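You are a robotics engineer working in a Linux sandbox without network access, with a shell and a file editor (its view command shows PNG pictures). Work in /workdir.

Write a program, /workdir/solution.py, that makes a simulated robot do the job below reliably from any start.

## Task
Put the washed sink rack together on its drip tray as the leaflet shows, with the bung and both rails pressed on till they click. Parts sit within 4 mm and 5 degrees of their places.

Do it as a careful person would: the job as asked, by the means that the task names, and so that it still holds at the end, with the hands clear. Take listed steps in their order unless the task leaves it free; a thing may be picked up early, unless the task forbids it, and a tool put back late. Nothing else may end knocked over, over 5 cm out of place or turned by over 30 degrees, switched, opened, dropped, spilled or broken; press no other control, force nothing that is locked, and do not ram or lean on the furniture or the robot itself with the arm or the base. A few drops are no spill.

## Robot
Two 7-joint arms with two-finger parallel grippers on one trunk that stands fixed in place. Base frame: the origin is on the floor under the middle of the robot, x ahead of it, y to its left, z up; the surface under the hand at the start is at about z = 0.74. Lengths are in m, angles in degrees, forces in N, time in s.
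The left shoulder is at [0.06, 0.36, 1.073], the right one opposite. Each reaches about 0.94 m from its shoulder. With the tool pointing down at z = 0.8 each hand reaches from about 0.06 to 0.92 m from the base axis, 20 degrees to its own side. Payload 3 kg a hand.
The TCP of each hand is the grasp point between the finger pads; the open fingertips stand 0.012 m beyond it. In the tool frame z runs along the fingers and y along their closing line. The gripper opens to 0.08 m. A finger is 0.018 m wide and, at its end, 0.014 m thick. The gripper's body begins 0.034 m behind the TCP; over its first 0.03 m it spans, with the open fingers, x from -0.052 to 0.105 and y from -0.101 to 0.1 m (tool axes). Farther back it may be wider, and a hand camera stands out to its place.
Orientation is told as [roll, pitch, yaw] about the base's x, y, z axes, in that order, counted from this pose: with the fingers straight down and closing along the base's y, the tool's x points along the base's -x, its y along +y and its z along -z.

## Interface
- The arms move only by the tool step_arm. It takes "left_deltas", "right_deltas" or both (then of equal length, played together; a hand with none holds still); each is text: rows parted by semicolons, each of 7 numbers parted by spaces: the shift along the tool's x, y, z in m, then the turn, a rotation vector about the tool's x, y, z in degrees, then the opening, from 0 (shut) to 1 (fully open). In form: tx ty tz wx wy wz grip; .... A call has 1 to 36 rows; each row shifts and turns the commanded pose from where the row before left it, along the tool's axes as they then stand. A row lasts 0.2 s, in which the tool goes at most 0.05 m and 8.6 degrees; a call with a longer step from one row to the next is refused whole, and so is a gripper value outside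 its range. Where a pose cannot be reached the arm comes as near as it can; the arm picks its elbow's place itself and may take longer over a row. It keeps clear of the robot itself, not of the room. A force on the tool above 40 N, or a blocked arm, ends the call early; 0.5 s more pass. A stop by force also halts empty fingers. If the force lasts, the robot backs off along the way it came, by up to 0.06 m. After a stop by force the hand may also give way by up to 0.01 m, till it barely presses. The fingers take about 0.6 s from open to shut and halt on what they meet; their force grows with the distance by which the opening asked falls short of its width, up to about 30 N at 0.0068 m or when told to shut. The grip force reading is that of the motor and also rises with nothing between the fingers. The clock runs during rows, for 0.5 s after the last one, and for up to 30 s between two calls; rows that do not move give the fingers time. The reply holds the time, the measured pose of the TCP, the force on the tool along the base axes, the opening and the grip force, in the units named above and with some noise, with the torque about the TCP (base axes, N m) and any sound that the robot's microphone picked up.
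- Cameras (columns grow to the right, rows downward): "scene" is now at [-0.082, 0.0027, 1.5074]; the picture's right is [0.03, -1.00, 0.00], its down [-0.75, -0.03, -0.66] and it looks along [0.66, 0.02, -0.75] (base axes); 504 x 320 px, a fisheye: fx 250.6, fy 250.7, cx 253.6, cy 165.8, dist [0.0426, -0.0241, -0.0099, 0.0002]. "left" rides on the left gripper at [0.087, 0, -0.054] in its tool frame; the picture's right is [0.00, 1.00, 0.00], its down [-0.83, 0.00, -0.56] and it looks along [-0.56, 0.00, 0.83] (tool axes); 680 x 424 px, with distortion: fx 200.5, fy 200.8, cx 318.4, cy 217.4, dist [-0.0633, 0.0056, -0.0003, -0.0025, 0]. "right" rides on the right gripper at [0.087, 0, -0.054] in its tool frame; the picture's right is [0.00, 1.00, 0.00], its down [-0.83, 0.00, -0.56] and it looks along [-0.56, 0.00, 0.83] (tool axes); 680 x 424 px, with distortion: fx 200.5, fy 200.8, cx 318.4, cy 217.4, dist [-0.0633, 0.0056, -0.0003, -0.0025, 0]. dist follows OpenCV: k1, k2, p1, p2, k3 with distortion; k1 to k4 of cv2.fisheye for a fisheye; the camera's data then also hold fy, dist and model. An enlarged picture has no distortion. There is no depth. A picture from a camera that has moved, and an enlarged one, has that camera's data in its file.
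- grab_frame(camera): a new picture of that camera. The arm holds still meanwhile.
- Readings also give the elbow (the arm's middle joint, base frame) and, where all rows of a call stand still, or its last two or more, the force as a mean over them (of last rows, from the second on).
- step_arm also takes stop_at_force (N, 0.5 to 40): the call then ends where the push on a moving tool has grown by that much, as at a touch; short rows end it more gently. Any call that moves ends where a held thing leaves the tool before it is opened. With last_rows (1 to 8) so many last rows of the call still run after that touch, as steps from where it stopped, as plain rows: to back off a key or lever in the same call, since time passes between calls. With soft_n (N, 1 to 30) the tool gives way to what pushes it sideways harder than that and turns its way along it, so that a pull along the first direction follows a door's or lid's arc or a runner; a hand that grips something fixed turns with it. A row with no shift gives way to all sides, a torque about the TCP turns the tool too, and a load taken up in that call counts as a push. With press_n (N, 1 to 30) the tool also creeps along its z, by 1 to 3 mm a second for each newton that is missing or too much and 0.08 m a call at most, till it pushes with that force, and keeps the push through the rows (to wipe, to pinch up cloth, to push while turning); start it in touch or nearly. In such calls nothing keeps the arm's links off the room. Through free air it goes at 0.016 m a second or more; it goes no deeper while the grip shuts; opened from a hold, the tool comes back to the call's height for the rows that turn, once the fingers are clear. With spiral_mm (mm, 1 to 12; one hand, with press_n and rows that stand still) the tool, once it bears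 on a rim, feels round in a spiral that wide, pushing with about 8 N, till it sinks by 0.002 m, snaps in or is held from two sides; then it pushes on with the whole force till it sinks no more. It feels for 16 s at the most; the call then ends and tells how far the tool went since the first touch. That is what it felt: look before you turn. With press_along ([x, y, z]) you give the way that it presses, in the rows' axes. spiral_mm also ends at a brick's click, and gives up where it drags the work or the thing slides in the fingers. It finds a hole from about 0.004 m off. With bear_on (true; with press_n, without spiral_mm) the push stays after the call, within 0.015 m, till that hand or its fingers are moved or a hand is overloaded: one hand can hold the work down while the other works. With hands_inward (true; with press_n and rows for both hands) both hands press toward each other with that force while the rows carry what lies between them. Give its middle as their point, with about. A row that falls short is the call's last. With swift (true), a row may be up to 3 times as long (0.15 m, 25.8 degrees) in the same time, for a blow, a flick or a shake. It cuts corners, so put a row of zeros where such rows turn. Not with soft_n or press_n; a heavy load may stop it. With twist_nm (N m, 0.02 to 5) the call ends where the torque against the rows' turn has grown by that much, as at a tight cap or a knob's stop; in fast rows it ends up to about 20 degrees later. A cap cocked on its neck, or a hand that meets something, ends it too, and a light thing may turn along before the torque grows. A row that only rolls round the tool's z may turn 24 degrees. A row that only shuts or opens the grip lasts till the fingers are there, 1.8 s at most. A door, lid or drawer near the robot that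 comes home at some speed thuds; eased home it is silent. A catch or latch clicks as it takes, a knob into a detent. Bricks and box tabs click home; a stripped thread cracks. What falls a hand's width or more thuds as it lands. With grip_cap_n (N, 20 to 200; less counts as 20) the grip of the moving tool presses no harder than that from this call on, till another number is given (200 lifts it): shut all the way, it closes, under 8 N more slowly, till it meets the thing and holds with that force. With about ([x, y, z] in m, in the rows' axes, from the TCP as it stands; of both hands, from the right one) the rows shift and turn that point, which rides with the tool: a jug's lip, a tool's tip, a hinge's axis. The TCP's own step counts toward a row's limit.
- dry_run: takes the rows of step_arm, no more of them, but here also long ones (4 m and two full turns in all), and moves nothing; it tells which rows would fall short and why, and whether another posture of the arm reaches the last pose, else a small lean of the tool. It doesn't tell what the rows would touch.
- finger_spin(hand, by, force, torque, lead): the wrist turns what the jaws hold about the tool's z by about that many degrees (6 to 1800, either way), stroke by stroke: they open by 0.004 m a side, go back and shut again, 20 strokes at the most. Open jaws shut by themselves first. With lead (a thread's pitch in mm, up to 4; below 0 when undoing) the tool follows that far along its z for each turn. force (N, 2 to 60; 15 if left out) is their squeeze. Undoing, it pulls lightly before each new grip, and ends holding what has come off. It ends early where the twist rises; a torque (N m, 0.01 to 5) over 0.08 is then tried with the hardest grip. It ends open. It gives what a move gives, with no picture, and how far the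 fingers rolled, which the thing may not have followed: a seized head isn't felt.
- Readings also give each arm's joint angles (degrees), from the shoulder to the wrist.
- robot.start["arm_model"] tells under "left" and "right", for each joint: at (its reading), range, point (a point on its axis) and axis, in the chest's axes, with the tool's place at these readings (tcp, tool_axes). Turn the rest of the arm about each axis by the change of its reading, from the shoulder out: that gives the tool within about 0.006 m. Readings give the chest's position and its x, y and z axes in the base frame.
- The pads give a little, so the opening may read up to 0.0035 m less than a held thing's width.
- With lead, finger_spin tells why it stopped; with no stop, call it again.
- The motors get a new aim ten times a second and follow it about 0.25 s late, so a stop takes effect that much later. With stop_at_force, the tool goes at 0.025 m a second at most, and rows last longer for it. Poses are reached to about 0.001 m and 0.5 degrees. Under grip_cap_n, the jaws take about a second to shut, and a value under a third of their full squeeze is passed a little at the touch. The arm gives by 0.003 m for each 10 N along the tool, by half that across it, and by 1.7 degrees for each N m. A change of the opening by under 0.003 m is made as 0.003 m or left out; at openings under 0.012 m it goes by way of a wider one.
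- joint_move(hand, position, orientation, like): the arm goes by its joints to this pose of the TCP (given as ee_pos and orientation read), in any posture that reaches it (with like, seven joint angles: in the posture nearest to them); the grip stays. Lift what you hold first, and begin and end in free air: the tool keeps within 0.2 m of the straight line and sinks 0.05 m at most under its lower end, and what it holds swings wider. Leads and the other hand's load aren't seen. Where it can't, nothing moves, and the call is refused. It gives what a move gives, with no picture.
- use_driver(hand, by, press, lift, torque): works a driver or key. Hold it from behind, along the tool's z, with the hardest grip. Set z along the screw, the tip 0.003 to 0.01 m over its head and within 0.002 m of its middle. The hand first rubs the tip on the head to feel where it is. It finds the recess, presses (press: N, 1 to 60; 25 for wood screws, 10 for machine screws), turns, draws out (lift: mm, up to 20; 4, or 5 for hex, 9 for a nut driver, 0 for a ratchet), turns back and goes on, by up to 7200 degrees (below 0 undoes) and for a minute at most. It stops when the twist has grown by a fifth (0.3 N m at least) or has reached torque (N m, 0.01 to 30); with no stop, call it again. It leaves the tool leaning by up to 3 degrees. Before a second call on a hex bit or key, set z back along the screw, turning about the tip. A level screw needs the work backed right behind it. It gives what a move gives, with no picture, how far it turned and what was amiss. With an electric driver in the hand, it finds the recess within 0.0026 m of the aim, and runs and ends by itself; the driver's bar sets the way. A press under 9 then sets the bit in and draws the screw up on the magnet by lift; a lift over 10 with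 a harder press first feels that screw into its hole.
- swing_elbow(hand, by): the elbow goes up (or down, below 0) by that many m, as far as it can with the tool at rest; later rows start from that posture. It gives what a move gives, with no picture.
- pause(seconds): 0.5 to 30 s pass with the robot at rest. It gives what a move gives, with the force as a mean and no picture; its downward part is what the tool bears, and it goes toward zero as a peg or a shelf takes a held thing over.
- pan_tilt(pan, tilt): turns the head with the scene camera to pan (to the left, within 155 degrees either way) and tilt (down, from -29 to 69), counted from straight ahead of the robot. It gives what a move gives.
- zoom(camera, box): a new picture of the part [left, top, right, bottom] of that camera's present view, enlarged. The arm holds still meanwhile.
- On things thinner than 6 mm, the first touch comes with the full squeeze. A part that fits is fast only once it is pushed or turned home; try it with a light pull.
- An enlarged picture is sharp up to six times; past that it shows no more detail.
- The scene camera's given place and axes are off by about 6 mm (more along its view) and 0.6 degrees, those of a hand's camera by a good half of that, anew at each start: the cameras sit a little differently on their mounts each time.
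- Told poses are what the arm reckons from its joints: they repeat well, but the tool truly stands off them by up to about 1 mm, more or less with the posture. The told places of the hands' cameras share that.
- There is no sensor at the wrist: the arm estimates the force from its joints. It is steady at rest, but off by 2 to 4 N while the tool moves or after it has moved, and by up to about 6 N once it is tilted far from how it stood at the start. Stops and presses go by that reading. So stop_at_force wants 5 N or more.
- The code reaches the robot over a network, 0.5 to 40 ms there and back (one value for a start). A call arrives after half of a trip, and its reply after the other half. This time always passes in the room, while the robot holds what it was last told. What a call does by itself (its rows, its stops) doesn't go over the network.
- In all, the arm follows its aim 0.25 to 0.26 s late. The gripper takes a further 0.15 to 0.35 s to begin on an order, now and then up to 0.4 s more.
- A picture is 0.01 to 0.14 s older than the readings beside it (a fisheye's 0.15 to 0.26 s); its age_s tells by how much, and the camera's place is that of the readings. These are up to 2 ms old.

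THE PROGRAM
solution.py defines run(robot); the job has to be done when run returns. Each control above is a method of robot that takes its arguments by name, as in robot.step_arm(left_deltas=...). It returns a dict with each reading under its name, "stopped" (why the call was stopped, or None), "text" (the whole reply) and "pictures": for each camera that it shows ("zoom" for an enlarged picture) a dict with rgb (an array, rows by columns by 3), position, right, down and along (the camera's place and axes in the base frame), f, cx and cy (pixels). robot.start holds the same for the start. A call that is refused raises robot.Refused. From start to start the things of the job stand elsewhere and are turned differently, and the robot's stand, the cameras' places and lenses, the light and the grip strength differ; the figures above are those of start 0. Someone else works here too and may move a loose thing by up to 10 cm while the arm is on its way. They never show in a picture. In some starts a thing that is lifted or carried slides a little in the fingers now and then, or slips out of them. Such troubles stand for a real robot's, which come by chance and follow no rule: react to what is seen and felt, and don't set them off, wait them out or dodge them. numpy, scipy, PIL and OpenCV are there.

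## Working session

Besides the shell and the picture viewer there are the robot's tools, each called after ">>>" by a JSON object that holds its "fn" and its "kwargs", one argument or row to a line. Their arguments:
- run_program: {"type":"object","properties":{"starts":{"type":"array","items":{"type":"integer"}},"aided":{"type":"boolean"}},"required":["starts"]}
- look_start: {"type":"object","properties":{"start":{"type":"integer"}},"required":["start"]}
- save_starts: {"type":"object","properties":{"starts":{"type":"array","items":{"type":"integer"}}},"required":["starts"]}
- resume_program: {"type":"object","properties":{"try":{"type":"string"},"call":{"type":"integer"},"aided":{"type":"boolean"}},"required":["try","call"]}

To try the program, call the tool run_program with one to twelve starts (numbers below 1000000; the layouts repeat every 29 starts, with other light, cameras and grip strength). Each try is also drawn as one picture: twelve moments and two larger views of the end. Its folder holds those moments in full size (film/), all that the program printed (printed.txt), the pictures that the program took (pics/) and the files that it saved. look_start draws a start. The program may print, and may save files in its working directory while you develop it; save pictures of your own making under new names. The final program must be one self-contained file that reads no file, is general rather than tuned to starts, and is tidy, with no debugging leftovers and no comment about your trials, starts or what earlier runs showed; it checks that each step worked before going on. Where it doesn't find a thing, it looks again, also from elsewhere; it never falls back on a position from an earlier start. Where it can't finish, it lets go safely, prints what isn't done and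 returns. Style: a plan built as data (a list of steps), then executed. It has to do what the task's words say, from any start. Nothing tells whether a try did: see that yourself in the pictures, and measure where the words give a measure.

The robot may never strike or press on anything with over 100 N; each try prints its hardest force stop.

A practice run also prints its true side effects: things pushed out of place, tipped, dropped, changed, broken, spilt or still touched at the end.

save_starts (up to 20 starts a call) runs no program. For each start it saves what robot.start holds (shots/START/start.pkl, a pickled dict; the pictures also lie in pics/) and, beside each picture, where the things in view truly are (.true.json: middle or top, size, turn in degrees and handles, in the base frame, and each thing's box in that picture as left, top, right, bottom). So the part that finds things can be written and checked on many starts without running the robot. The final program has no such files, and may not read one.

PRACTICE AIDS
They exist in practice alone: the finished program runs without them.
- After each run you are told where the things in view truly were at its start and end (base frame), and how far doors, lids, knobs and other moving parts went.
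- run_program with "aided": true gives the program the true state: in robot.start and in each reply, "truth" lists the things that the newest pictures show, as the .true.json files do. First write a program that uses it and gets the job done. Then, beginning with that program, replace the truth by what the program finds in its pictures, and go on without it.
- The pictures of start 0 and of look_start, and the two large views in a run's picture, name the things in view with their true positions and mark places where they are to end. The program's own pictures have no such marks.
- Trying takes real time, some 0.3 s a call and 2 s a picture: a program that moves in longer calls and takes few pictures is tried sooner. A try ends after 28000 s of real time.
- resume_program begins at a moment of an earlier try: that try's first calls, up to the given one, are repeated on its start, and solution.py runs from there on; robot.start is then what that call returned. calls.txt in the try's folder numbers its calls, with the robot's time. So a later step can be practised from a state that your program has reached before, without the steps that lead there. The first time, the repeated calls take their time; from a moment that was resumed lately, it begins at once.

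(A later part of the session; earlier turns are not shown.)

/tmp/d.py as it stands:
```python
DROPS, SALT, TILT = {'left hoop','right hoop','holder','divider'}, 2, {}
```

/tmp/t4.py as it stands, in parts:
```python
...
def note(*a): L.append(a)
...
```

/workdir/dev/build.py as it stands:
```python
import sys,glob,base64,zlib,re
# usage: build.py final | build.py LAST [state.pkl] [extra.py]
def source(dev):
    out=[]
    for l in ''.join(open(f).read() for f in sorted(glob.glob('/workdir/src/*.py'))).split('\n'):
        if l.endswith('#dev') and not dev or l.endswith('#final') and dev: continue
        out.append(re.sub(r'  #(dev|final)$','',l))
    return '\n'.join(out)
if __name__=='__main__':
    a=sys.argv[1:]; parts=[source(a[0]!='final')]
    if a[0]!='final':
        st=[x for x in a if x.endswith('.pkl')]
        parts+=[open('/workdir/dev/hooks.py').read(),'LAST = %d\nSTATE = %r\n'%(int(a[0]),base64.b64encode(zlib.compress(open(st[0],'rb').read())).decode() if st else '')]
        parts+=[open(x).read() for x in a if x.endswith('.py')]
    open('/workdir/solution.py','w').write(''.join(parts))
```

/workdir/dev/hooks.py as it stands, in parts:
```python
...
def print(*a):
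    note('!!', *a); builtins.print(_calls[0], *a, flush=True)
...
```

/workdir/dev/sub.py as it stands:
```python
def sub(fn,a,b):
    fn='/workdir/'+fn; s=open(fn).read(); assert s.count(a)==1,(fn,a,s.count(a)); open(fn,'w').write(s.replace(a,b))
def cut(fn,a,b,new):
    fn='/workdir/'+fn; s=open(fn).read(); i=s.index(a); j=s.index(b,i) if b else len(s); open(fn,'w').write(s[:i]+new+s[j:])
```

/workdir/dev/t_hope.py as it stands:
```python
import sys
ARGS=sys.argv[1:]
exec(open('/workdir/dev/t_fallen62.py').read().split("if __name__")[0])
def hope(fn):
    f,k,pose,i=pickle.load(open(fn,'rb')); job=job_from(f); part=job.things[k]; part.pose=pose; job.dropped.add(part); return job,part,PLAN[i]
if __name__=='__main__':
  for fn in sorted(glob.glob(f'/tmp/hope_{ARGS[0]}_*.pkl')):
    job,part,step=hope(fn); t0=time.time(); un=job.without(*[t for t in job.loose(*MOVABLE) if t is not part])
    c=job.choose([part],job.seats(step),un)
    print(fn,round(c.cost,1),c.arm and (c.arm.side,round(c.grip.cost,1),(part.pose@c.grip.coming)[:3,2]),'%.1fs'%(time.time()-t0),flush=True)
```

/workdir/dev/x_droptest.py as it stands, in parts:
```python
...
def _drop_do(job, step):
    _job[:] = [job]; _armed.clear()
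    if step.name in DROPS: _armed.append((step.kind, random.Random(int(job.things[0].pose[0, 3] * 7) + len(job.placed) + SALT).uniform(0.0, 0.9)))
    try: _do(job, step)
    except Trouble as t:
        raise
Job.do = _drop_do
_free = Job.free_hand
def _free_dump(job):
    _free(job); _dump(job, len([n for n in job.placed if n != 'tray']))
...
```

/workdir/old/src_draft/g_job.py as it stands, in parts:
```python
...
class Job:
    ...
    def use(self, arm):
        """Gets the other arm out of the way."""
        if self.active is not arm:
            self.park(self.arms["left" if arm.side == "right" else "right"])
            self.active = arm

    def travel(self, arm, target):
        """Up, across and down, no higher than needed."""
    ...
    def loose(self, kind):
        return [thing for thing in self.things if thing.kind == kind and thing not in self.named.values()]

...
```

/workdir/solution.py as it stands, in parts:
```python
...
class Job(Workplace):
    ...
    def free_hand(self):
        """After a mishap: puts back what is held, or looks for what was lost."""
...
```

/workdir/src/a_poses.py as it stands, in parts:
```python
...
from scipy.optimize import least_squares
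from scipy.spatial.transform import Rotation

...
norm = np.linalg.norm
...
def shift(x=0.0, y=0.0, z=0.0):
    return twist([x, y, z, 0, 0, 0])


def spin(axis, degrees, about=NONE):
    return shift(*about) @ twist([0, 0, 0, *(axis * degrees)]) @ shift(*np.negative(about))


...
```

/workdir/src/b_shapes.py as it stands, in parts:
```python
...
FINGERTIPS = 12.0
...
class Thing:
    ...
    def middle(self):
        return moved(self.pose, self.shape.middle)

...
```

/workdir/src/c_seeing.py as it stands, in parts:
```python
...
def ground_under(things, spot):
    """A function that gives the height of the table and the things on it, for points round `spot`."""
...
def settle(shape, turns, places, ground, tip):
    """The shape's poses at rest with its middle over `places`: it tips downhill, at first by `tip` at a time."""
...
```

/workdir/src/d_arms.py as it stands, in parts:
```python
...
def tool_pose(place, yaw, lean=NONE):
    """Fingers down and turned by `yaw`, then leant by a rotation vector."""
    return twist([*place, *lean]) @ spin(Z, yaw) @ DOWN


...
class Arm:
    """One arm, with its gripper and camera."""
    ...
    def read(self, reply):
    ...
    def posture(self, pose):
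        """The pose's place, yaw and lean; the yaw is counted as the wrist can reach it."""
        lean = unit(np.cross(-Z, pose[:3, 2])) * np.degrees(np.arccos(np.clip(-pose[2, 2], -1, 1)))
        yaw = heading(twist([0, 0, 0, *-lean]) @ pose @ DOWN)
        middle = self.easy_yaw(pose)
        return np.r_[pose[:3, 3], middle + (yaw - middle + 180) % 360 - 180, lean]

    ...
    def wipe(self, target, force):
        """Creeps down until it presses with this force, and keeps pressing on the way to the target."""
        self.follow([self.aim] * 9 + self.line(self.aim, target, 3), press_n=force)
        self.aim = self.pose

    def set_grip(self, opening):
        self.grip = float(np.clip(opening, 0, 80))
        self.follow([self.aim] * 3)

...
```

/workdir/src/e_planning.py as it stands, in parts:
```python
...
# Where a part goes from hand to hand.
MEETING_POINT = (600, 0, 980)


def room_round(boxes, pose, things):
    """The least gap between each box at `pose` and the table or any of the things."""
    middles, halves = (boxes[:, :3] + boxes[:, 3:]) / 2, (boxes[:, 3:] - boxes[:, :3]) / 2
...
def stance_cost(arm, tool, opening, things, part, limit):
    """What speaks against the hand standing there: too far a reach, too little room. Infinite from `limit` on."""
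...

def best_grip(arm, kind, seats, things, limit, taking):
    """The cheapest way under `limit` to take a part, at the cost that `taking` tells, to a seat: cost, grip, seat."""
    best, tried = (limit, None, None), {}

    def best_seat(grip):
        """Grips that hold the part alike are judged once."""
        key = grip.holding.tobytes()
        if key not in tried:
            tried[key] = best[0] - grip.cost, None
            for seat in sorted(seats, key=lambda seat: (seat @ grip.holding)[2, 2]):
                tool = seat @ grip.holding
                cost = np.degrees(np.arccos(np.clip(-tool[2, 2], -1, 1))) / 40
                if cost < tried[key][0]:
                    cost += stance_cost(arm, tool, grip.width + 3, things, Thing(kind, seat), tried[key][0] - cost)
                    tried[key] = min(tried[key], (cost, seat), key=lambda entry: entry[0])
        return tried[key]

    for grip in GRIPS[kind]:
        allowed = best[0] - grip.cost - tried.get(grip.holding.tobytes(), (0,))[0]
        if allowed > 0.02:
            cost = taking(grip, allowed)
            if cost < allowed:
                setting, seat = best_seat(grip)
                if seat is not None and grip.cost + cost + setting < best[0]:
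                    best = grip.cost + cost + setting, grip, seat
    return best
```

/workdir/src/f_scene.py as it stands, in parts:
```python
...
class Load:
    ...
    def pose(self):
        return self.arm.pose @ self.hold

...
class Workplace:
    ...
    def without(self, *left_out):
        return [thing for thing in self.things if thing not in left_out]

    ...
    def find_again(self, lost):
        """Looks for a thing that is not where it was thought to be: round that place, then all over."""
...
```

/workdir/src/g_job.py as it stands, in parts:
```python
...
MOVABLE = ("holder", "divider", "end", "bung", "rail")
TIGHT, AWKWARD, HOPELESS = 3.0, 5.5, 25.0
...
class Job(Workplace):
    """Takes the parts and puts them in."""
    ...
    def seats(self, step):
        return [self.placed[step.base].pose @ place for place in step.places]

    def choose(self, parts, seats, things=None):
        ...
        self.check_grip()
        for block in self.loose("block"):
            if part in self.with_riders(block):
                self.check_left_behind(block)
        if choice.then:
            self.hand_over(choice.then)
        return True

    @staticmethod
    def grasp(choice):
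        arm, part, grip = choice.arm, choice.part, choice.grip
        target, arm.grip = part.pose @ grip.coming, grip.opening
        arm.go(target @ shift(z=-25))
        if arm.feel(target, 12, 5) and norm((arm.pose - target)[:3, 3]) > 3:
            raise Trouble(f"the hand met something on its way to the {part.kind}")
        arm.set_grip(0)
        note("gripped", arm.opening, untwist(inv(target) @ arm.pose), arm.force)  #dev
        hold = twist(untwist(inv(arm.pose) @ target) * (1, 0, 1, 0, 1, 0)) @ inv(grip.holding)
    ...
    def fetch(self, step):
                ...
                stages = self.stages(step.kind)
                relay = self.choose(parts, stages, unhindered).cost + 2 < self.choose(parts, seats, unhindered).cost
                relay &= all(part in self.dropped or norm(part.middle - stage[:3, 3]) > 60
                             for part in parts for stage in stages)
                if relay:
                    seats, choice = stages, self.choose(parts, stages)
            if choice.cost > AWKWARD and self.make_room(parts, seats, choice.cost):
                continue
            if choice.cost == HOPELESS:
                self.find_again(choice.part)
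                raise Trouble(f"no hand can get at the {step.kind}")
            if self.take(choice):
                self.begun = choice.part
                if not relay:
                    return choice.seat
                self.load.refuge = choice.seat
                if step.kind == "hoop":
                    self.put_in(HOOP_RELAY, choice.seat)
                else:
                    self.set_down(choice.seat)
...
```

```bash
cd /workdir; export OMP_NUM_THREADS=1 OPENBLAS_NUM_THREADS=1; cp -r src old/src_run043; python3 - <<'EOF'
exec(open('/workdir/dev/sub.py').read())
sub('src/e_planning.py','''def best_grip(arm,''','''def way_out(part, things):
    """The short level move that leaves a part the most room, and rather brings it nearer."""
    taken, outline = np.concatenate([thing.cloud for thing in things]), part.cloud[:, :2]
    taken = KDTree(taken[taken[:, 2] > part.cloud[:, 2].min() + 2, :2])

    def gain(way):
        return sum(min(taken.query(outline + share * way[:2])[0].min(), 50) for share in (0.3, 0.6, 1)) - way[0] / 4

    return max((length * spin(Z, turn)[:3, 0] for turn in range(0, 360, 30) for length in (25, 50)), key=gain)


def best_grip(arm,''')
sub('src/a_poses.py','from scipy.spatial.transform import Rotation','from scipy.spatial import KDTree\nfrom scipy.spatial.transform import Rotation')
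sub('src/g_job.py','''    @staticmethod
    def lift_off(arm):''','''    def drag_out(self, part):
        """Drags a fallen part into the open with the fingertips, if they reach it."""
        others, cloud = self.without(part), part.cloud
        spot = cloud[(2 * cloud[:, 2] - norm((cloud - part.middle)[:, :2], axis=1)).argmax()]
        move, offers = shift(*way_out(part, others)), []
        for arm, yaw, lean in itertools.product(self.arms.values(), range(0, 360, 30), (0, 15, 30)):
            tool = tool_pose(spot, yaw, -lean * Y) @ shift(z=-FINGERTIPS)
            cost = max(stance_cost(arm, pose, 0, others, part, HOPELESS) for pose in (tool, move @ tool))
            offers.append((cost + lean / 10, arm, tool))
        cost, arm, tool = min(offers, key=lambda offer: offer[0])
        note("drag", part.kind, spot, move[:3, 3], cost, arm.side, arm.posture(tool)[3:])  #dev
        if cost < HOPELESS:
            self.use(arm)
            arm.set_grip(0)
            self.travel(arm, tool @ shift(z=-8))
            arm.wipe(move @ arm.aim, 9)
            self.lift_off(arm)
            part.pose = move @ part.pose

    @staticmethod
    def lift_off(arm):''')
sub('src/g_job.py','''            if choice.cost == HOPELESS:
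                self.find_again(choice.part)''','''            if choice.cost == HOPELESS:
                if choice.part in self.dropped:
                    self.drag_out(choice.part)
                self.find_again(choice.part)''')
EOF
cat > dev/t_drag.py <<'EOF'
import sys
exec(open('/workdir/dev/t_hope.py').read().split("if __name__")[0])
Job.use=Job.travel=lambda *a:None; Job.lift_off=staticmethod(lambda a:None); Arm.set_grip=Arm.wipe=lambda *a:None
for fn in sorted(sum((glob.glob(f'/tmp/hope_{a}*.pkl') for a in ARGS),[])):
    job,part,step=hope(fn); un=job.without(*[t for t in job.loose(*MOVABLE) if t is not part])
    for k in range(3):
        old=part.pose; job.drag_out(part)
        if old is part.pose: print(fn,'CANNOT'); break
        ground=ground_under(job.without(part),part.middle); pose=part.pose[None]
        for tip in (10,4,4): pose=settle(part.shape,pose[:,:3,:3],part.middle[None],ground,tip)
        part.pose=pose[0]
        c=job.choose([part],job.seats(step),un); print('   ',fn,k,round(c.cost,1),part.middle.round(),part.pose[2,:3].round(1),flush=True)
        if c.cost<25: break
EOF
(timeout 550 python3 dev/t_drag.py hoop divider_22 divider_34 divider_8 > /tmp/a.txt 2>&1) & (timeout 550 python3 dev/t_drag.py bung rail holder > /tmp/b.txt 2>&1); wait; cat /tmp/a.txt /tmp/b.txt
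```

```text
Traceback (most recent call last):
  File "/workdir/dev/t_drag.py", line 2, in <module>
    exec(open('/workdir/dev/t_hope.py').read().split("if __name__")[0])
    ~~~~^^^^^^^^^^^^^^^^^^^^^^^^^^^^^^^^^^^^^^^^^^^^^^^^^^^^^^^^^^^^^^^
  File "<string>", line 3
    exec(open('/workdir/dev/t_fallen62.py').read().split("
                                                         ^
SyntaxError: unterminated string literal (detected at line 3)
Traceback (most recent call last):
  File "/workdir/dev/t_drag.py", line 2, in <module>
    exec(open('/workdir/dev/t_hope.py').read().split("if __name__")[0])
    ~~~~^^^^^^^^^^^^^^^^^^^^^^^^^^^^^^^^^^^^^^^^^^^^^^^^^^^^^^^^^^^^^^^
  File "<string>", line 3
    exec(open('/workdir/dev/t_fallen62.py').read().split("
                                                         ^
SyntaxError: unterminated string literal (detected at line 3)
```

```bash
cd /workdir; export OMP_NUM_THREADS=1 OPENBLAS_NUM_THREADS=1; sed -i "2s/.*/exec(open('\/workdir\/dev\/t_hope.py').read().split('\\\\nif __name__')[0])/" dev/t_drag.py; (timeout 550 python3 dev/t_drag.py hoop divider_22 divider_34 divider_8 > /tmp/a.txt 2>&1) & (timeout 550 python3 dev/t_drag.py bung rail holder > /tmp/b.txt 2>&1); wait; cut -c1-150 /tmp/a.txt /tmp/b.txt
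```

```text
drag divider [ 803.62 -155.79  776.97] [-50.   0.   0.] 0.060116001839080016 right [60.  0. -0.  0.]
    /tmp/hope_divider_22.pkl 0 7.8 [ 756. -166.  758.] [-0.6 -0.8  0. ]
drag divider [ 791.98 -120.56  782.37] [ -0. -50.   0.] 1.1442054579486516 right [90.  0. -0.  0.]
    /tmp/hope_divider_34.pkl 0 25.0 [ 792. -171.  761.] [-0.  1. -0.]
drag divider [ 792.15 -170.74  782.38] [-43.3 -25.    0. ] 0.017429419662484787 right [30.  0. -0.  0.]
    /tmp/hope_divider_34.pkl 1 6.4 [ 749. -196.  761.] [-0.1  1.   0. ]
drag divider [691.   -79.79 797.31] [-25.  -43.3   0. ] 0.010182750772585137 right [60.  0. -0.  0.]
    /tmp/hope_divider_8.pkl 0 3.4 [ 666. -135.  759.] [0.6 0.8 0. ]
drag hoop [ 933.03 -352.21  745.21] [ -0. -50.   0.] inf right [ 0.  0. -0.  0.]
/tmp/hope_hoop_12.pkl CANNOT
drag hoop [851.77 -58.69 760.55] [-50.   0.   0.] 9.962911066495272 right [120.   0. -30.   0.]
    /tmp/hope_hoop_15.pkl 0 23.3 [835. -73. 760.] [-0. -1. -0.]
drag hoop [826.56 -50.43 768.66] [-50.   0.   0.] 1.7234556669204637 right [ 90.   0. -15.   0.]
    /tmp/hope_hoop_18.pkl 0 25.0 [812. -55. 760.] [-0. -1.  0.]
drag hoop [804.26 -83.43 762.88] [ -0. -50.   0.] 1.1734650971549885 right [90.  0. -0.  0.]
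    /tmp/hope_hoop_18.pkl 1 10.0 [ 812. -105.  752.] [ 0.2 -1.  -0. ]
drag hoop [775.17 291.31 862.93] [ 0. 50.  0.] 0.010227680929807217 left [ 0.  0. -0.  0.]
    /tmp/hope_hoop_19.pkl 0 25.0 [809. 335. 743.] [-0.  1.  0.]
drag hoop [814.42 305.89 745.43] [-50.   0.   0.] 7.49311584189218 left [90.  0. -0.  0.]
    /tmp/hope_hoop_19.pkl 1 25.0 [759. 335. 743.] [0. 1. 0.]
drag hoop [768.81 307.08 745.38] [-50.   0.   0.] 14.879218766210668 left [90.  0. -0.  0.]
    /tmp/hope_hoop_19.pkl 2 25.0 [709. 335. 743.] [-0.  1. -0.]
drag hoop [ 884.37 -101.69  745.42] [ -0. -50.   0.] 5.89596599494036 right [180.   0. -30.   0.]
    /tmp/hope_hoop_2.pkl 0 25.0 [ 910. -165.  743.] [0. 1. 0.]
drag hoop [ 884.31 -151.78  745.3 ] [12.5  21.65  0.  ] 6.318011590694302 right [180.   0. -30.   0.]
    /tmp/hope_hoop_2.pkl 1 25.0 [ 923. -144.  743.] [ 0.  1. -0.]
drag hoop [ 896.75 -130.23  745.21] [-12.5  -21.65   0.  ] 6.4834878366683295 right [180.   0. -30.   0.]
    /tmp/hope_hoop_2.pkl 2 25.0 [ 910. -165.  743.] [ 0.  1. -0.]
drag hoop [827.29  78.73 830.47] [-50.   0.   0.] 1.5319250106975226 left [-150.   -0.  -15.    0.]
    /tmp/hope_hoop_22.pkl 0 25.0 [808.  78. 796.] [ 0. -1.  0.]
drag hoop [784.17  61.   798.41] [ 0. 50.  0.] 0.2991436112636899 left [60.  0. -0.  0.]
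    /tmp/hope_hoop_22.pkl 1 25.0 [808. 128. 796.] [-0. -1.  0.]
drag hoop [786.98 107.52 798.23] [-50.   0.   0.] 0.14190347452652646 left [-180.    0.    0.   -0.]
    /tmp/hope_hoop_22.pkl 2 25.0 [758. 128. 796.] [-0. -1. -0.]
drag hoop [792.78  21.69 821.02] [ -0. -50.   0.] 1.6132737318321417 right [  0.   0. -15.   0.]
    /tmp/hope_hoop_23.pkl 0 25.0 [807. -58. 754.] [ 0.1 -1.   0.3]
drag hoop [779.4  -58.02 763.83] [-50.   0.   0.] 3.4521487700391846 right [120.   0. -15.   0.]
    /tmp/hope_hoop_23.pkl 1 25.0 [757. -58. 761.] [ 0.2 -0.9  0.3]
drag hoop [729.24 -46.34 775.79] [-50.   0.   0.] 0.3823098697409203 right [120.   0.   0.  -0.]
    /tmp/hope_hoop_23.pkl 2 8.4 [707. -58. 754.] [ 0.1 -1.   0.3]
drag hoop [813.6    5.38 819.6 ] [-50.   0.   0.] 1.723204894464056 left [-180.    0.  -15.    0.]
    /tmp/hope_hoop_7.pkl 0 13.3 [801.  12. 811.] [-0. -1. -0.]
drag bung [682.57 -52.55 770.01] [-50.   0.   0.] 0.010185128995234972 right [30.  0. -0.  0.]
    /tmp/hope_bung_2.pkl 0 4.2 [631. -53. 753.] [ 0.6 -0.8 -0. ]
drag bung [723.85 -96.62 765.15] [-50.   0.   0.] 0.02083496954940699 right [90.  0. -0.  0.]
    /tmp/hope_bung_5.pkl 0 25.0 [674. -96. 753.] [-0.1 -1.   0. ]
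drag bung [674.16 -96.95 765.09] [-43.3 -25.    0. ] 0.010191086404937077 right [120.   0.   0.  -0.]
    /tmp/hope_bung_5.pkl 1 4.0 [ 631. -121.  753.] [-0.1 -1.   0. ]
drag holder [841.53 -27.02 845.64] [-50.   0.   0.] 2.7350481570457768 right [  0.   0. -15.   0.]
    /tmp/hope_holder_14.pkl 0 9.6 [794. -43. 805.] [0.1 0.7 0.7]
drag holder [839.88 -52.31 824.42] [-50.   0.   0.] 1.8513457247795517 right [ 90.   0. -15.   0.]
    /tmp/hope_holder_20.pkl 0 25.0 [791. -50. 792.] [-1. -0.  0.]
drag holder [789.52 -50.21 826.91] [-50.   0.   0.] 0.46144697680467234 right [30.  0. -0.  0.]
    /tmp/hope_holder_20.pkl 1 25.0 [741. -50. 811.] [-1.  -0.2  0.1]
drag holder [739.9  -51.57 847.09] [-50.   0.   0.] 0.011600419611626908 right [ 0.  0. -0.  0.]
    /tmp/hope_holder_20.pkl 2 1.9 [691. -50. 797.] [-0.9  0.4 -0. ]
drag holder [766.67 -42.14 847.14] [-50.   0.   0.] 0.0587263350294651 right [ 0.  0. -0.  0.]
    /tmp/hope_holder_25.pkl 0 4.5 [731. -44. 800.] [-0.3 -0.5  0.8]
drag holder [756.3  -61.29 814.58] [ 43.3 -25.    0. ] 0.30669060496200085 right [60.  0. -0.  0.]
    /tmp/hope_holder_9.pkl 0 9.4 [801. -84. 782.] [ 0.2  1.  -0. ]
drag rail [615.83 211.37 776.68] [-50.   0.   0.] 0.01018108749727853 left [-60.  -0.  -0.   0.]
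    /tmp/hope_rail_18.pkl 0 25.0 [563. 211. 754.] [ 0.  -0.7  0.7]
drag rail [564.42 214.62 767.3 ] [-50.   0.   0.] 0.010181090679043171 left [-60.  -0.  -0.   0.]
    /tmp/hope_rail_18.pkl 1 25.0 [513. 211. 754.] [ 0.  -0.7  0.7]
drag rail [515.04 215.04 766.86] [-50.   0.   0.] 0.010181096276911597 left [-60.  -0.  -0.   0.]
    /tmp/hope_rail_18.pkl 2 25.0 [463. 211. 753.] [-0.  -0.6  0.8]
drag rail [735.91 245.69 818.16] [ 0. 50.  0.] 0.010181815993140097 left [-60.  -0.  -0.   0.]
    /tmp/hope_rail_19.pkl 0 25.0 [736. 292. 787.] [-0.4  0.9 -0.1]
drag rail [736.41 289.45 801.4 ] [-50.   0.   0.] 0.01018151334425779 left [-60.  -0.  -0.   0.]
    /tmp/hope_rail_19.pkl 1 25.0 [686. 292. 787.] [-0.4  0.9 -0.1]
drag rail [686.62 289.59 801.43] [-50.   0.   0.] 0.010181112509241313 left [-60.  -0.  -0.   0.]
    /tmp/hope_rail_19.pkl 2 25.0 [636. 292. 787.] [-0.4  0.9  0. ]
drag rail [638.56 -70.64 766.71] [-25.  -43.3   0. ] 0.010181131528534327 right [60.  0. -0.  0.]
    /tmp/hope_rail_6.pkl 0 18.5 [ 610. -117.  753.] [0.  0.6 0.8]
drag rail [609.3  149.03 767.15] [-50.   0.   0.] 0.010181109063888227 left [-60.  -0.  -0.   0.]
    /tmp/hope_rail_7.pkl 0 25.0 [556. 152. 753.] [ 0.  -0.7  0.8]
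drag rail [560.25 153.78 766.64] [-50.   0.   0.] 0.010181118233995385 left [-60.  -0.  -0.   0.]
    /tmp/hope_rail_7.pkl 1 16.7 [506. 152. 753.] [ 0.  -0.6  0.8]
```

```bash
cd /workdir; python3 - <<'EOF'
exec(open('/workdir/dev/sub.py').read())
sub('src/e_planning.py','''    """The short level move that leaves a part the most room, and rather brings it nearer."""''','''    """The short level move that leaves a part the most room, and rather brings it into easy reach."""''')
sub('src/e_planning.py','''        return sum(min(taken.query(outline + share * way[:2])[0].min(), 50) for share in (0.3, 0.6, 1)) - way[0] / 4
''','''        room = sum(min(taken.query(outline + share * way[:2])[0].min(), 40) for share in (0.3, 0.6, 1))
        return room - (part.middle[0] + way[0] - EASY_REACH) ** 2 / 400
''')
sub('src/e_planning.py','''MEETING_POINT = (600, 0, 980)
''','''MEETING_POINT = (600, 0, 980)

# How far ahead of the robot a hand gets at a part from all sides.
EASY_REACH = 680
''')
sub('dev/x_droptest.py','''    except Trouble as t:
        raise
''','''    except Trouble as t:
        print('GAVE UP', t)
        if step.name == 'holder': raise
        if job.load: job.free_hand()
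''')
EOF
echo "DROPS, SALT, TILT = {'bung','left hoop','right hoop','holder','divider'}, 3, {'divider': (30, 10)}" > /tmp/d.py; python3 dev/build.py 16 dev/x_droptest.py /tmp/d.py; python3 -c "import ast;ast.parse(open('solution.py').read())"
```

```text
(no output)
```

>>> {"fn": "run_program", "kwargs": {
  "starts": [62,1,7,10,14,17],
  "aided": true
}}

```text
start 62: the program ran to its end; ended at 1733 s after 759 calls; force stops 0; side effects: none; picture: runs/044_start62/film.png
truly, at the start (base frame, m): rack end middle [0.841, -0.12, 0.77], turned -97.0 degrees; rack end middle [0.796, -0.179, 0.77], turned 90.0 degrees; rack rod middle [0.705, 0.442, 0.759], turned -170.0 degrees; rack rod middle [0.737, 0.447, 0.759], turned -170.0 degrees; rack rod middle [0.769, 0.452, 0.759], turned -170.0 degrees; rack rod middle [0.8, 0.458, 0.759], turned -170.0 degrees; rack rod middle [0.832, 0.463, 0.759], turned -170.0 degrees; rack rod middle [0.863, 0.469, 0.759], turned -170.0 degrees; rack rod middle [0.895, 0.474, 0.759], turned -170.0 degrees; plate hoop middle [0.834, -0.296, 0.778], turned -92.0 degrees; plate hoop middle [0.833, -0.336, 0.778], turned -92.0 degrees; chopstick holder middle [0.594, -0.269, 0.785], turned -116.0 degrees; cross divider middle [0.652, -0.363, 0.792], turned -83.0 degrees; drain bung middle [0.755, -0.232, 0.752], turned -56.0 degrees; clamp rail middle [0.561, 0.219, 0.747], turned 3.0 degrees; clamp rail middle [0.575, -0.015, 0.747], turned 12.0 degrees
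truly, at the end (base frame, m): rack end middle [0.772, 0.019, 0.774], turned -89.0 degrees; rack end middle [0.769, 0.248, 0.774], turned 91.0 degrees; rack rod middle [0.848, 0.134, 0.788], turned 1.0 degrees; rack rod middle [0.823, 0.134, 0.788], turned 1.0 degrees; rack rod middle [0.797, 0.133, 0.788], turned 1.0 degrees; rack rod middle [0.77, 0.133, 0.788], turned 1.0 degrees; rack rod middle [0.745, 0.133, 0.788], turned 1.0 degrees; rack rod middle [0.719, 0.133, 0.788], turned -179.0 degrees; rack rod middle [0.692, 0.132, 0.788], turned 1.0 degrees; plate hoop middle [0.834, -0.296, 0.778], turned -92.0 degrees; plate hoop middle [0.833, -0.336, 0.778], turned -91.0 degrees; chopstick holder middle [0.818, -0.038, 0.789], turned -89.0 degrees; cross divider middle [0.817, -0.037, 0.8], turned 90.0 degrees; drain bung middle [0.713, -0.039, 0.76], turned -54.0 degrees; clamp rail middle [0.769, 0.248, 0.801], turned 91.0 degrees; clamp rail middle [0.772, 0.019, 0.801], turned -89.0 degrees
35 bung: let fall on purpose
243 rod 6: the left arm was stopped: stopped in row 6 (left hand): the held thing left the tool; the commanded pose is now the measured one
357 left hoop: let fall on purpose
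417 left hoop: no hand can get at the hoop
443 left hoop: no hand can get at the hoop
469 left hoop: no hand can get at the hoop
494 left hoop: no hand can get at the hoop
494 GAVE UP the left hoop failed 5 times
527 right hoop: no hand can get at the hoop
563 right hoop: no hand can get at the hoop
590 right hoop: no hand can get at the hoop
625 right hoop: no hand can get at the hoop
651 right hoop: no hand can get at the hoop
651 GAVE UP the right hoop failed 5 times
663 holder: let fall on purpose
711 divider: let fall on purpose
759 real 1842 placed 14

start 1: the program ran to its end; ended at 1917 s after 807 calls; force stops 0; side effects: none; picture: runs/044_start1/film.png
truly, at the start (base frame, m): rack end middle [0.819, -0.124, 0.77], turned -83.0 degrees; rack end middle [0.777, -0.189, 0.77], turned 94.0 degrees; rack rod middle [0.715, 0.458, 0.759], turned -176.0 degrees; rack rod middle [0.746, 0.46, 0.759], turned -176.0 degrees; rack rod middle [0.778, 0.463, 0.759], turned -176.0 degrees; rack rod middle [0.81, 0.465, 0.759], turned -176.0 degrees; rack rod middle [0.842, 0.467, 0.759], turned -176.0 degrees; rack rod middle [0.874, 0.47, 0.759], turned -176.0 degrees; rack rod middle [0.906, 0.472, 0.759], turned -176.0 degrees; plate hoop middle [0.841, -0.303, 0.778], turned -87.0 degrees; plate hoop middle [0.843, -0.343, 0.778], turned -87.0 degrees; chopstick holder middle [0.593, -0.251, 0.785], turned -113.0 degrees; cross divider middle [0.585, -0.34, 0.792], turned -66.0 degrees; drain bung middle [0.711, -0.242, 0.752], turned -98.0 degrees; clamp rail middle [0.613, 0.265, 0.747], turned 0.0 degrees; clamp rail middle [0.557, 0.019, 0.747], turned -10.0 degrees
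truly, at the end (base frame, m): rack end middle [0.775, 0.018, 0.774], turned -90.0 degrees; rack end middle [0.775, 0.249, 0.774], turned 90.0 degrees; rack rod middle [0.853, 0.134, 0.788], turned 0.0 degrees; rack rod middle [0.827, 0.134, 0.788], turned 0.0 degrees; rack rod middle [0.801, 0.133, 0.788], turned 0.0 degrees; rack rod middle [0.775, 0.134, 0.788], turned 0.0 degrees; rack rod middle [0.749, 0.134, 0.788], turned 0.0 degrees; rack rod middle [0.723, 0.133, 0.788], turned 0.0 degrees; rack rod middle [0.697, 0.134, 0.788], turned 0.0 degrees; plate hoop middle [0.817, -0.182, 0.774], turned -88.0 degrees; plate hoop middle [0.843, -0.343, 0.778], turned -86.0 degrees; chopstick holder middle [0.82, -0.038, 0.789], turned -90.0 degrees; cross divider middle [0.819, -0.039, 0.8], turned -90.0 degrees; drain bung middle [0.715, -0.038, 0.76], turned 57.0 degrees; clamp rail middle [0.775, 0.018, 0.801], turned 90.0 degrees; clamp rail middle [0.775, 0.249, 0.801], turned 90.0 degrees
35 bung: let fall on purpose
345 left hoop: let fall on purpose
405 left hoop: no hand can get at the hoop
440 left hoop: no hand can get at the hoop
478 left hoop: no hand can get at the hoop
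515 left hoop: no hand can get at the hoop
515 GAVE UP the left hoop failed 5 times
550 right hoop: no hand can get at the hoop
588 right hoop: no hand can get at the hoop
623 right hoop: no hand can get at the hoop
659 right hoop: no hand can get at the hoop
695 right hoop: no hand can get at the hoop
695 GAVE UP the right hoop failed 5 times
708 holder: let fall on purpose
758 divider: let fall on purpose
807 real 1972 placed 14

start 7: the program ran to its end; ended at 1358 s after 650 calls; force stops 0; side effects: none; picture: runs/044_start7/film.png
truly, at the start (base frame, m): rack end middle [0.751, -0.122, 0.77], turned -95.0 degrees; rack end middle [0.793, -0.185, 0.77], turned 96.0 degrees; rack rod middle [0.693, 0.48, 0.759], turned 179.0 degrees; rack rod middle [0.725, 0.479, 0.759], turned 179.0 degrees; rack rod middle [0.757, 0.479, 0.759], turned 179.0 degrees; rack rod middle [0.789, 0.478, 0.759], turned 179.0 degrees; rack rod middle [0.821, 0.477, 0.759], turned 179.0 degrees; rack rod middle [0.853, 0.477, 0.759], turned 179.0 degrees; rack rod middle [0.885, 0.476, 0.759], turned 179.0 degrees; plate hoop middle [0.86, -0.298, 0.778], turned -103.0 degrees; plate hoop middle [0.851, -0.337, 0.778], turned -103.0 degrees; chopstick holder middle [0.729, -0.259, 0.785], turned -87.0 degrees; cross divider middle [0.608, -0.303, 0.792], turned -108.0 degrees; drain bung middle [0.647, -0.229, 0.752], turned -69.0 degrees; clamp rail middle [0.587, 0.231, 0.747], turned 16.0 degrees; clamp rail middle [0.581, -0.019, 0.747], turned -15.0 degrees
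truly, at the end (base frame, m): rack end middle [0.779, 0.019, 0.774], turned -90.0 degrees; rack end middle [0.779, 0.249, 0.774], turned 90.0 degrees; rack rod middle [0.856, 0.135, 0.788], turned 0.0 degrees; rack rod middle [0.831, 0.134, 0.788], turned 0.0 degrees; rack rod middle [0.805, 0.134, 0.788], turned 0.0 degrees; rack rod middle [0.779, 0.133, 0.788], turned 0.0 degrees; rack rod middle [0.824, 0.479, 0.759], turned 178.0 degrees; rack rod middle [0.856, 0.476, 0.759], turned 178.0 degrees; rack rod middle [0.888, 0.475, 0.759], turned 178.0 degrees; plate hoop middle [0.779, 0.02, 0.828], turned -90.0 degrees; plate hoop middle [0.779, 0.249, 0.828], turned -90.0 degrees; chopstick holder middle [0.823, -0.037, 0.789], turned -90.0 degrees; cross divider middle [0.823, -0.037, 0.8], turned 90.0 degrees; drain bung middle [0.719, -0.038, 0.76], turned -88.0 degrees; clamp rail middle [0.779, 0.019, 0.801], turned 90.0 degrees; clamp rail middle [0.779, 0.249, 0.801], turned 90.0 degrees
35 bung: let fall on purpose
250 rod 5: the hand met something on its way to the rod
258 rod 5: the hand met something on its way to the rod
266 rod 5: the hand met something on its way to the rod
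274 rod 5: the hand met something on its way to the rod
282 rod 5: the hand met something on its way to the rod
282 GAVE UP the rod 5 failed 5 times
289 rod 6: the hand met something on its way to the rod
297 rod 6: the hand met something on its way to the rod
305 rod 6: the hand met something on its way to the rod
313 rod 6: the hand met something on its way to the rod
321 rod 6: the hand met something on its way to the rod
321 GAVE UP the rod 6 failed 5 times
328 rod 7: the hand met something on its way to the rod
336 rod 7: the hand met something on its way to the rod
344 rod 7: the hand met something on its way to the rod
352 rod 7: the hand met something on its way to the rod
360 rod 7: the hand met something on its way to the rod
360 GAVE UP the rod 7 failed 5 times
426 left hoop: let fall on purpose
504 right hoop: let fall on purpose
553 holder: let fall on purpose
599 divider: let fall on purpose
650 real 1442 placed 13

start 10: the program ran to its end; ended at 1522 s after 718 calls; force stops 0; side effects: sr cup is still touched; picture: runs/044_start10/film.png
truly, at the start (base frame, m): rack end middle [0.823, -0.115, 0.77], turned -83.0 degrees; rack end middle [0.796, -0.186, 0.77], turned 96.0 degrees; rack rod middle [0.646, 0.486, 0.759], turned 162.0 degrees; rack rod middle [0.676, 0.477, 0.759], turned 162.0 degrees; rack rod middle [0.707, 0.467, 0.759], turned 162.0 degrees; rack rod middle [0.737, 0.457, 0.759], turned 162.0 degrees; rack rod middle [0.768, 0.448, 0.759], turned 162.0 degrees; rack rod middle [0.798, 0.438, 0.759], turned 162.0 degrees; rack rod middle [0.829, 0.428, 0.759], turned 162.0 degrees; plate hoop middle [0.919, -0.274, 0.778], turned -80.0 degrees; plate hoop middle [0.926, -0.313, 0.778], turned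 -80.0 degrees; chopstick holder middle [0.622, -0.239, 0.785], turned -73.0 degrees; cross divider middle [0.731, -0.344, 0.792], turned -111.0 degrees; drain bung middle [0.603, -0.152, 0.752], turned -111.0 degrees; clamp rail middle [0.563, 0.145, 0.747], turned -2.0 degrees; clamp rail middle [0.615, -0.016, 0.747], turned 5.0 degrees
truly, at the end (base frame, m): rack end middle [0.777, 0.019, 0.774], turned -90.0 degrees; rack end middle [0.777, 0.249, 0.774], turned 90.0 degrees; rack rod middle [0.855, 0.135, 0.788], turned 0.0 degrees; rack rod middle [0.829, 0.134, 0.788], turned 0.0 degrees; rack rod middle [0.803, 0.134, 0.788], turned 0.0 degrees; rack rod middle [0.777, 0.134, 0.788], turned 0.0 degrees; rack rod middle [0.751, 0.133, 0.788], turned 0.0 degrees; rack rod middle [0.725, 0.134, 0.788], turned 0.0 degrees; rack rod middle [0.699, 0.134, 0.788], turned 0.0 degrees; plate hoop middle [0.868, -0.088, 0.764], turned 108.0 degrees; plate hoop middle [0.926, -0.313, 0.778], turned -80.0 degrees; chopstick holder middle [0.824, -0.038, 0.807], turned -90.0 degrees; cross divider middle [0.731, -0.344, 0.792], turned -111.0 degrees; drain bung middle [0.718, -0.038, 0.76], turned -130.0 degrees; clamp rail middle [0.777, 0.249, 0.801], turned 90.0 degrees; clamp rail middle [0.777, 0.019, 0.801], turned -90.0 degrees
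35 bung: let fall on purpose
338 left hoop: let fall on purpose
388 left hoop: no hand can get at the hoop
414 left hoop: no hand can get at the hoop
439 left hoop: no hand can get at the hoop
465 left hoop: no hand can get at the hoop
465 GAVE UP the left hoop failed 5 times
489 right hoop: no hand can get at the hoop
515 right hoop: no hand can get at the hoop
540 right hoop: no hand can get at the hoop
565 right hoop: no hand can get at the hoop
593 right hoop: no hand can get at the hoop
593 GAVE UP the right hoop failed 5 times
605 holder: let fall on purpose
642 holder: the right arm does not get where it should
674 holder: the right arm does not get where it should
695 holder: the right arm does not get where it should
718 holder: the right arm does not get where it should
718 GAVE UP the holder failed 5 times
718 Traceback (most recent call last):
  File "solution.py", line 2163, in run
    _dump(job, i); note('==', PLAN[i].name); job.do(PLAN[i])
                                             ~~~~~~^^^^^^^^^
  File "solution.py", line 2194, in _drop_do
    try: _do(job, step)
         ~~~^^^^^^^^^^^
  File "solution.py", line 2083, in do
    raise Trouble(f"the {step.name} failed {TRIES} times")
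<run_path>.Trouble: the holder failed 5 times

718 real 1621 placed 12

start 14: the program ran to its end; ended at 1213 s after 566 calls; force stops 0; side effects: none; picture: runs/044_start14/film.png
truly, at the start (base frame, m): rack end middle [0.796, -0.123, 0.77], turned -91.0 degrees; rack end middle [0.802, -0.198, 0.77], turned 92.0 degrees; rack rod middle [0.683, 0.431, 0.759], turned 180.0 degrees; rack rod middle [0.715, 0.431, 0.759], turned 180.0 degrees; rack rod middle [0.747, 0.43, 0.759], turned 180.0 degrees; rack rod middle [0.779, 0.43, 0.759], turned 180.0 degrees; rack rod middle [0.811, 0.43, 0.759], turned 180.0 degrees; rack rod middle [0.843, 0.43, 0.759], turned 180.0 degrees; rack rod middle [0.875, 0.43, 0.759], turned 180.0 degrees; plate hoop middle [0.93, -0.283, 0.778], turned -118.0 degrees; plate hoop middle [0.911, -0.318, 0.778], turned -118.0 degrees; chopstick holder middle [0.79, -0.302, 0.785], turned -114.0 degrees; cross divider middle [0.653, -0.316, 0.792], turned -77.0 degrees; drain bung middle [0.604, -0.116, 0.752], turned -88.0 degrees; clamp rail middle [0.58, 0.257, 0.747], turned 7.0 degrees; clamp rail middle [0.588, 0.015, 0.747], turned -8.0 degrees
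truly, at the end (base frame, m): rack end middle [0.778, 0.019, 0.774], turned -90.0 degrees; rack end middle [0.777, 0.248, 0.774], turned 90.0 degrees; rack rod middle [0.855, 0.133, 0.788], turned 0.0 degrees; rack rod middle [0.829, 0.134, 0.788], turned 0.0 degrees; rack rod middle [0.803, 0.134, 0.788], turned 0.0 degrees; rack rod middle [0.778, 0.133, 0.788], turned 0.0 degrees; rack rod middle [0.752, 0.133, 0.788], turned 0.0 degrees; rack rod middle [0.725, 0.134, 0.788], turned 0.0 degrees; rack rod middle [0.699, 0.134, 0.788], turned 0.0 degrees; plate hoop middle [0.778, 0.019, 0.828], turned -90.0 degrees; plate hoop middle [0.778, 0.248, 0.828], turned -89.0 degrees; chopstick holder middle [0.823, -0.038, 0.789], turned -90.0 degrees; cross divider middle [0.824, -0.038, 0.8], turned 90.0 degrees; drain bung middle [0.718, -0.038, 0.76], turned 122.0 degrees; clamp rail middle [0.777, 0.248, 0.801], turned 90.0 degrees; clamp rail middle [0.778, 0.019, 0.801], turned -90.0 degrees
35 bung: let fall on purpose
354 left hoop: let fall on purpose
418 right hoop: let fall on purpose
466 holder: let fall on purpose
513 divider: let fall on purpose
566 real 1379 placed 16

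start 17: the program ran to its end; ended at 1228 s after 570 calls; force stops 0; side effects: none; picture: runs/044_start17/film.png
truly, at the start (base frame, m): rack end middle [0.781, -0.128, 0.77], turned -88.0 degrees; rack end middle [0.764, -0.178, 0.77], turned 94.0 degrees; rack rod middle [0.619, 0.476, 0.759], turned 180.0 degrees; rack rod middle [0.651, 0.476, 0.759], turned 180.0 degrees; rack rod middle [0.683, 0.475, 0.759], turned 180.0 degrees; rack rod middle [0.715, 0.475, 0.759], turned 180.0 degrees; rack rod middle [0.747, 0.475, 0.759], turned 180.0 degrees; rack rod middle [0.779, 0.475, 0.759], turned 180.0 degrees; rack rod middle [0.811, 0.474, 0.759], turned 180.0 degrees; plate hoop middle [0.891, -0.284, 0.778], turned -73.0 degrees; plate hoop middle [0.902, -0.323, 0.778], turned -73.0 degrees; chopstick holder middle [0.643, -0.259, 0.785], turned -106.0 degrees; cross divider middle [0.734, -0.286, 0.792], turned -82.0 degrees; drain bung middle [0.604, -0.15, 0.752], turned -98.0 degrees; clamp rail middle [0.613, 0.227, 0.747], turned 9.0 degrees; clamp rail middle [0.606, -0.006, 0.747], turned -15.0 degrees
truly, at the end (base frame, m): rack end middle [0.776, 0.018, 0.774], turned -90.0 degrees; rack end middle [0.775, 0.248, 0.774], turned 90.0 degrees; rack rod middle [0.853, 0.133, 0.788], turned 0.0 degrees; rack rod middle [0.828, 0.133, 0.788], turned 0.0 degrees; rack rod middle [0.802, 0.133, 0.788], turned 0.0 degrees; rack rod middle [0.776, 0.132, 0.788], turned 0.0 degrees; rack rod middle [0.75, 0.132, 0.788], turned 0.0 degrees; rack rod middle [0.724, 0.133, 0.788], turned 0.0 degrees; rack rod middle [0.698, 0.132, 0.788], turned 0.0 degrees; plate hoop middle [0.775, 0.248, 0.828], turned -90.0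 degrees; plate hoop middle [0.777, 0.019, 0.828], turned -90.0 degrees; chopstick holder middle [0.821, -0.038, 0.789], turned -90.0 degrees; cross divider middle [0.82, -0.038, 0.8], turned -90.0 degrees; drain bung middle [0.716, -0.039, 0.76], turned -11.0 degrees; clamp rail middle [0.776, 0.018, 0.801], turned 90.0 degrees; clamp rail middle [0.775, 0.248, 0.801], turned 90.0 degrees
43 bung: let fall on purpose
360 left hoop: let fall on purpose
424 right hoop: let fall on purpose
474 holder: let fall on purpose
521 divider: let fall on purpose
570 real 1408 placed 16
```

```bash
cd /workdir; sed -n '/== rod 4/,/== rod 6/p' runs/044_start7/notes.txt | cut -c1-170 | head -60; awk '$1>=243 && $1<=252' runs/044_start7/track.txt | cut -c1-200; grep -A1 -E "^(249|250) " runs/044_start7/replies.txt | cut -c1-700
```

```text
214 == rod 4
214 take rod left 2.3 [30. -0.  8.] [-91.3   0.    0.   -0. ] [-90.  -0. -32.   0.]
216   sees tray 0.5 [-0.   1.1  0. ] 0.67 404 1.0
216   sees rail 0.5 [ 0.4 -0.2 -0. ] 0.88 129 1.0
216   sees rest 1.0 [0.2 0.2 0. ] 0.8 297 0.98
218   sees rest 0.62 [0.2 0.  0. ] 0.76 209 0.99
219   slide None
219 before take [ 0.3 -5.3  0.   0.   0.   0. ] 0.0 0
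219 LOST rod [791.2 478.1 759. ]
223   offer rod [791.1 478.  759.    0.    0.   88.7] 0.52 0.97 347
223   offer rod [796.  471.5 745.    0.   -0.   88.8] 0.5 0.91 166
223   offer rod [796.2 480.3 745.    0.   -0.   88.9] 0.5 0.87 168
223   offer rod [795.7 458.  745.    0.   -0.   88.5] 0.41 0.83 169
223 take rod left 2.3 [30. -0.  8.] [-91.3   0.    0.   -0. ] [-90.  -0. -32.   0.]
225   sees tray 0.5 [-0.4  0.9  0. ] 0.66 406 0.99
225   sees rail 0.5 [0.3 0.2 0. ] 0.87 124 1.0
225   sees rest 1.0 [-0.3 -0.2 -0. ] 0.83 327 0.99
227   sees rest 0.62 [0.5 0.2 0. ] 0.74 194 0.99
228   slide [0.  0.2 0. ]
228 before take [ 0.8 -0.8  0.   0.   0.   0.1] 0.68 144
231 gripped 8.8 [ 0.8  0.7 -0.9 -0.1  0.2  0.3] [-2.9 -0.  -0.3]
234   slide [-0. -1. -0.]
234 in hand [-0.3  0.3 -0.  -0.2  0.   0.2] 0.85 64
234 rack [-0.1 -0.3 -0.1] -0.03 [776.2 100.1] 0.83 327
234 base [-0.1  0.1  0.1] -0.02 0.91 199
238 down [ 0.5 -0.9  0.7] [-1.3  0.6  3.7]
242 rack [0.1 0.2 0.5] 0.01 [776.4 100.3] 0.82 350
242 after [ 0.5  0.1  0.5 -0.1  0.   0. ] 0.67 165
242 == rod 5
242 take rod left 2.3 [-30.   0.   4.] [88.7  0.   0.  -0. ] [-90.1  -0.  -40.    0. ]
245   sees rest 1.0 [ 0.6  0.1 -0.1] 0.79 323 0.83
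247   sees rest 0.38 [-0.3 -0.2 -0. ] 0.77 212 0.88
248   slide [ 0.4 24.6  0. ]
248 before take [23.9  8.7  0.1  0.   0.   0.6] 0.64 149
250 !! rod 5: the hand met something on its way to the rod
251 take rod left 2.0 [-30.   0.   6.] [89.2  0.   0.  -0. ] [-90.1  -0.  -40.    0. ]
253   sees rest 1.0 [ 0.4  0.4 -0. ] 0.74 309 0.86
255   sees rest 0.5 [-0.4 -0.6 -0. ] 0.68 176 0.86
256   slide [ 0.6 20.   0. ]
256 before take [24.4 -0.2  0.  -0.   0.  -0.9] 0.49 128
258 !! rod 5: the hand met something on its way to the rod
259 take rod left 1.9 [-30.   0.   6.] [88.3  0.   0.  -0. ] [-90.1  -0.  -40.    0. ]
261   sees rest 1.0 [-0.6 -0.  -0. ] 0.79 382 0.86
263   sees rest 0.75 [ 0.1 -0.7  0. ] 0.79 249 0.75
264   slide [0.  0.2 0. ]
264 before take [ 1.2 -0.1  0.  -0.   0.  -0.2] 0.51 144
266 !! rod 5: the hand met something on its way to the rod
267 take rod left 1.9 [-30.   0.   6.] [88.1  0.   0.  -0. ] [-90.1  -0.  -40.    0. ]
269   sees rest 1.0 [ 0.4 -0.   0. ] 0.8 363 0.88
271   sees rest 0.62 [-0.4 -0.6  0.1] 0.77 255 0.77
272   slide [0. 0. 0.]
272 before take [ 0.1  0.1  0.  -0.  -0.  -0. ] 0.56 144
274 !! rod 5: the hand met something on its way to the rod
275 take rod left 1.9 [-30.   0.   6.] [88.1  0.   0.  -0. ] [-90.1  -0.  -40.    0. ]
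277   sees rest 1.0 [0.2 0.  0. ] 0.8 363 0.88
279   sees rest 0.62 [-0.4 -0.3  0. ] 0.77 256 0.76
280   slide [0. 0. 0.]
280 before take [ 0.2 -0.1 -0.   0.   0.   0. ] 0.57 144
282 !! rod 5: the hand met something on its way to the rod
282 !! GAVE UP the rod 5 failed 5 times
243 left [ 62.2 315.7 128.6] [ 0.2 -0.4  0. ] [ 0.1  0.1 -0.2] 80.1 [-2.5 -1.3  0.3] {} False
244 left [0. 0. 0.] [ 0.2 -0.4  0. ] [ 0.1  0.1 -0.2] 80.1 [-2.5 -1.1  0.4] {} False
246 left [   2.4  -34.9 -133. ] [ 0.3 -0.4  0.2] [ 0.1  0.1 -0.1] 37.1 [-2.5 -0.9  1. ] {} False
249 left [ -7.7  24.2 -25. ] [ 1.  -0.8  0.1] [ 0.1  0.1 -0.3] 17.1 [-1.1  0.  -0.1] {} False
250 left [ -0.   0. -25.] [ 1.5 -0.7 13.6] [-0.  -0.1 -0.3] 17.1 [-1.1 -0.4 -2. ] {'stop_at_force': 12} True
251 left [ 0. -0. 30.] [ 0.3 -0.1 -0.5] [-0.  -0.1 -0.3] 17.1 [-0.3  1.6 -1.6] {} False
252 left [ -2.2  34.8 139.4] [ 0.7 -0.3 -0.6] [-0.  -0.1 -0.3] 80.1 [-0.3 -0.4 -0.6] {} False
249 step_arm {'left_deltas': '6 rows'}
   t: 551.2 left_ee_pos: [0.816, 0.4705, 0.7881] left_orientation: [0.1, -0.1, 88.9] left_force: [-1.2, 0.1, 0.0] left_mean force: [-1.05, 0.0, -0.14] left_moment: [-0.25, -0.09, 0.01] left_opening: 0.0171 left_grip_force: 0.0 left_joint angles: [18.6, 72.9, -47.7, 61.8, 51.3, 64.7, 61.4] left_elbow: [0.381, 0.3159, 1.1131] right_ee_pos: [0.481, -0.4702, 1.0198] right_orientation: [0.0, 0.1, -0.2] right_force: [-1.2, -0.4, 0.5] right_mean force: [-1.14, -0.41, 0.48] right_moment: [-0.21, -0.17, -0.01] right_opening: 0.0287 right_grip_force: 0.0 right_joint angles: [23.6, -19.6, -37.5, 143.5, -14.8, 53.3, -3.1] right_elbow: [0.039, -0.4241, 1.3929] left joints allow a turn about the tool's z 
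250 step_arm {'left_deltas': '7 rows', 'stop_at_force': 12}
   t: 553.0 left_ee_pos: [0.8165, 0.4706, 0.7766] left_orientation: [-0.1, 0.0, 88.9] left_force: [-1.1, -0.4, -2.0] left_moment: [-0.03, -0.15, 0.0] left_opening: 0.0171 left_grip_force: 0.0 left_joint angles: [18.0, 73.8, -46.8, 61.1, 51.2, 63.7, 61.6] left_elbow: [0.3821, 0.318, 1.1072] right_ee_pos: [0.481, -0.4703, 1.0198] right_orientation: [0.0, 0.1, -0.2] right_force: [0.6, 0.1, -0.1] right_moment: [-0.19, 0.15, -0.15] right_opening: 0.0287 right_grip_force: 0.0 right_joint angles: [23.6, -19.6, -37.5, 143.5, -14.8, 53.3, -3.1] right_elbow: [0.039, -0.4241, 1.3929] left joints allow a turn about the tool's z of: [290.0, -60.0] chest position: [-0.0001, -0.0, 1.073] chest axes: [[1.0,
```

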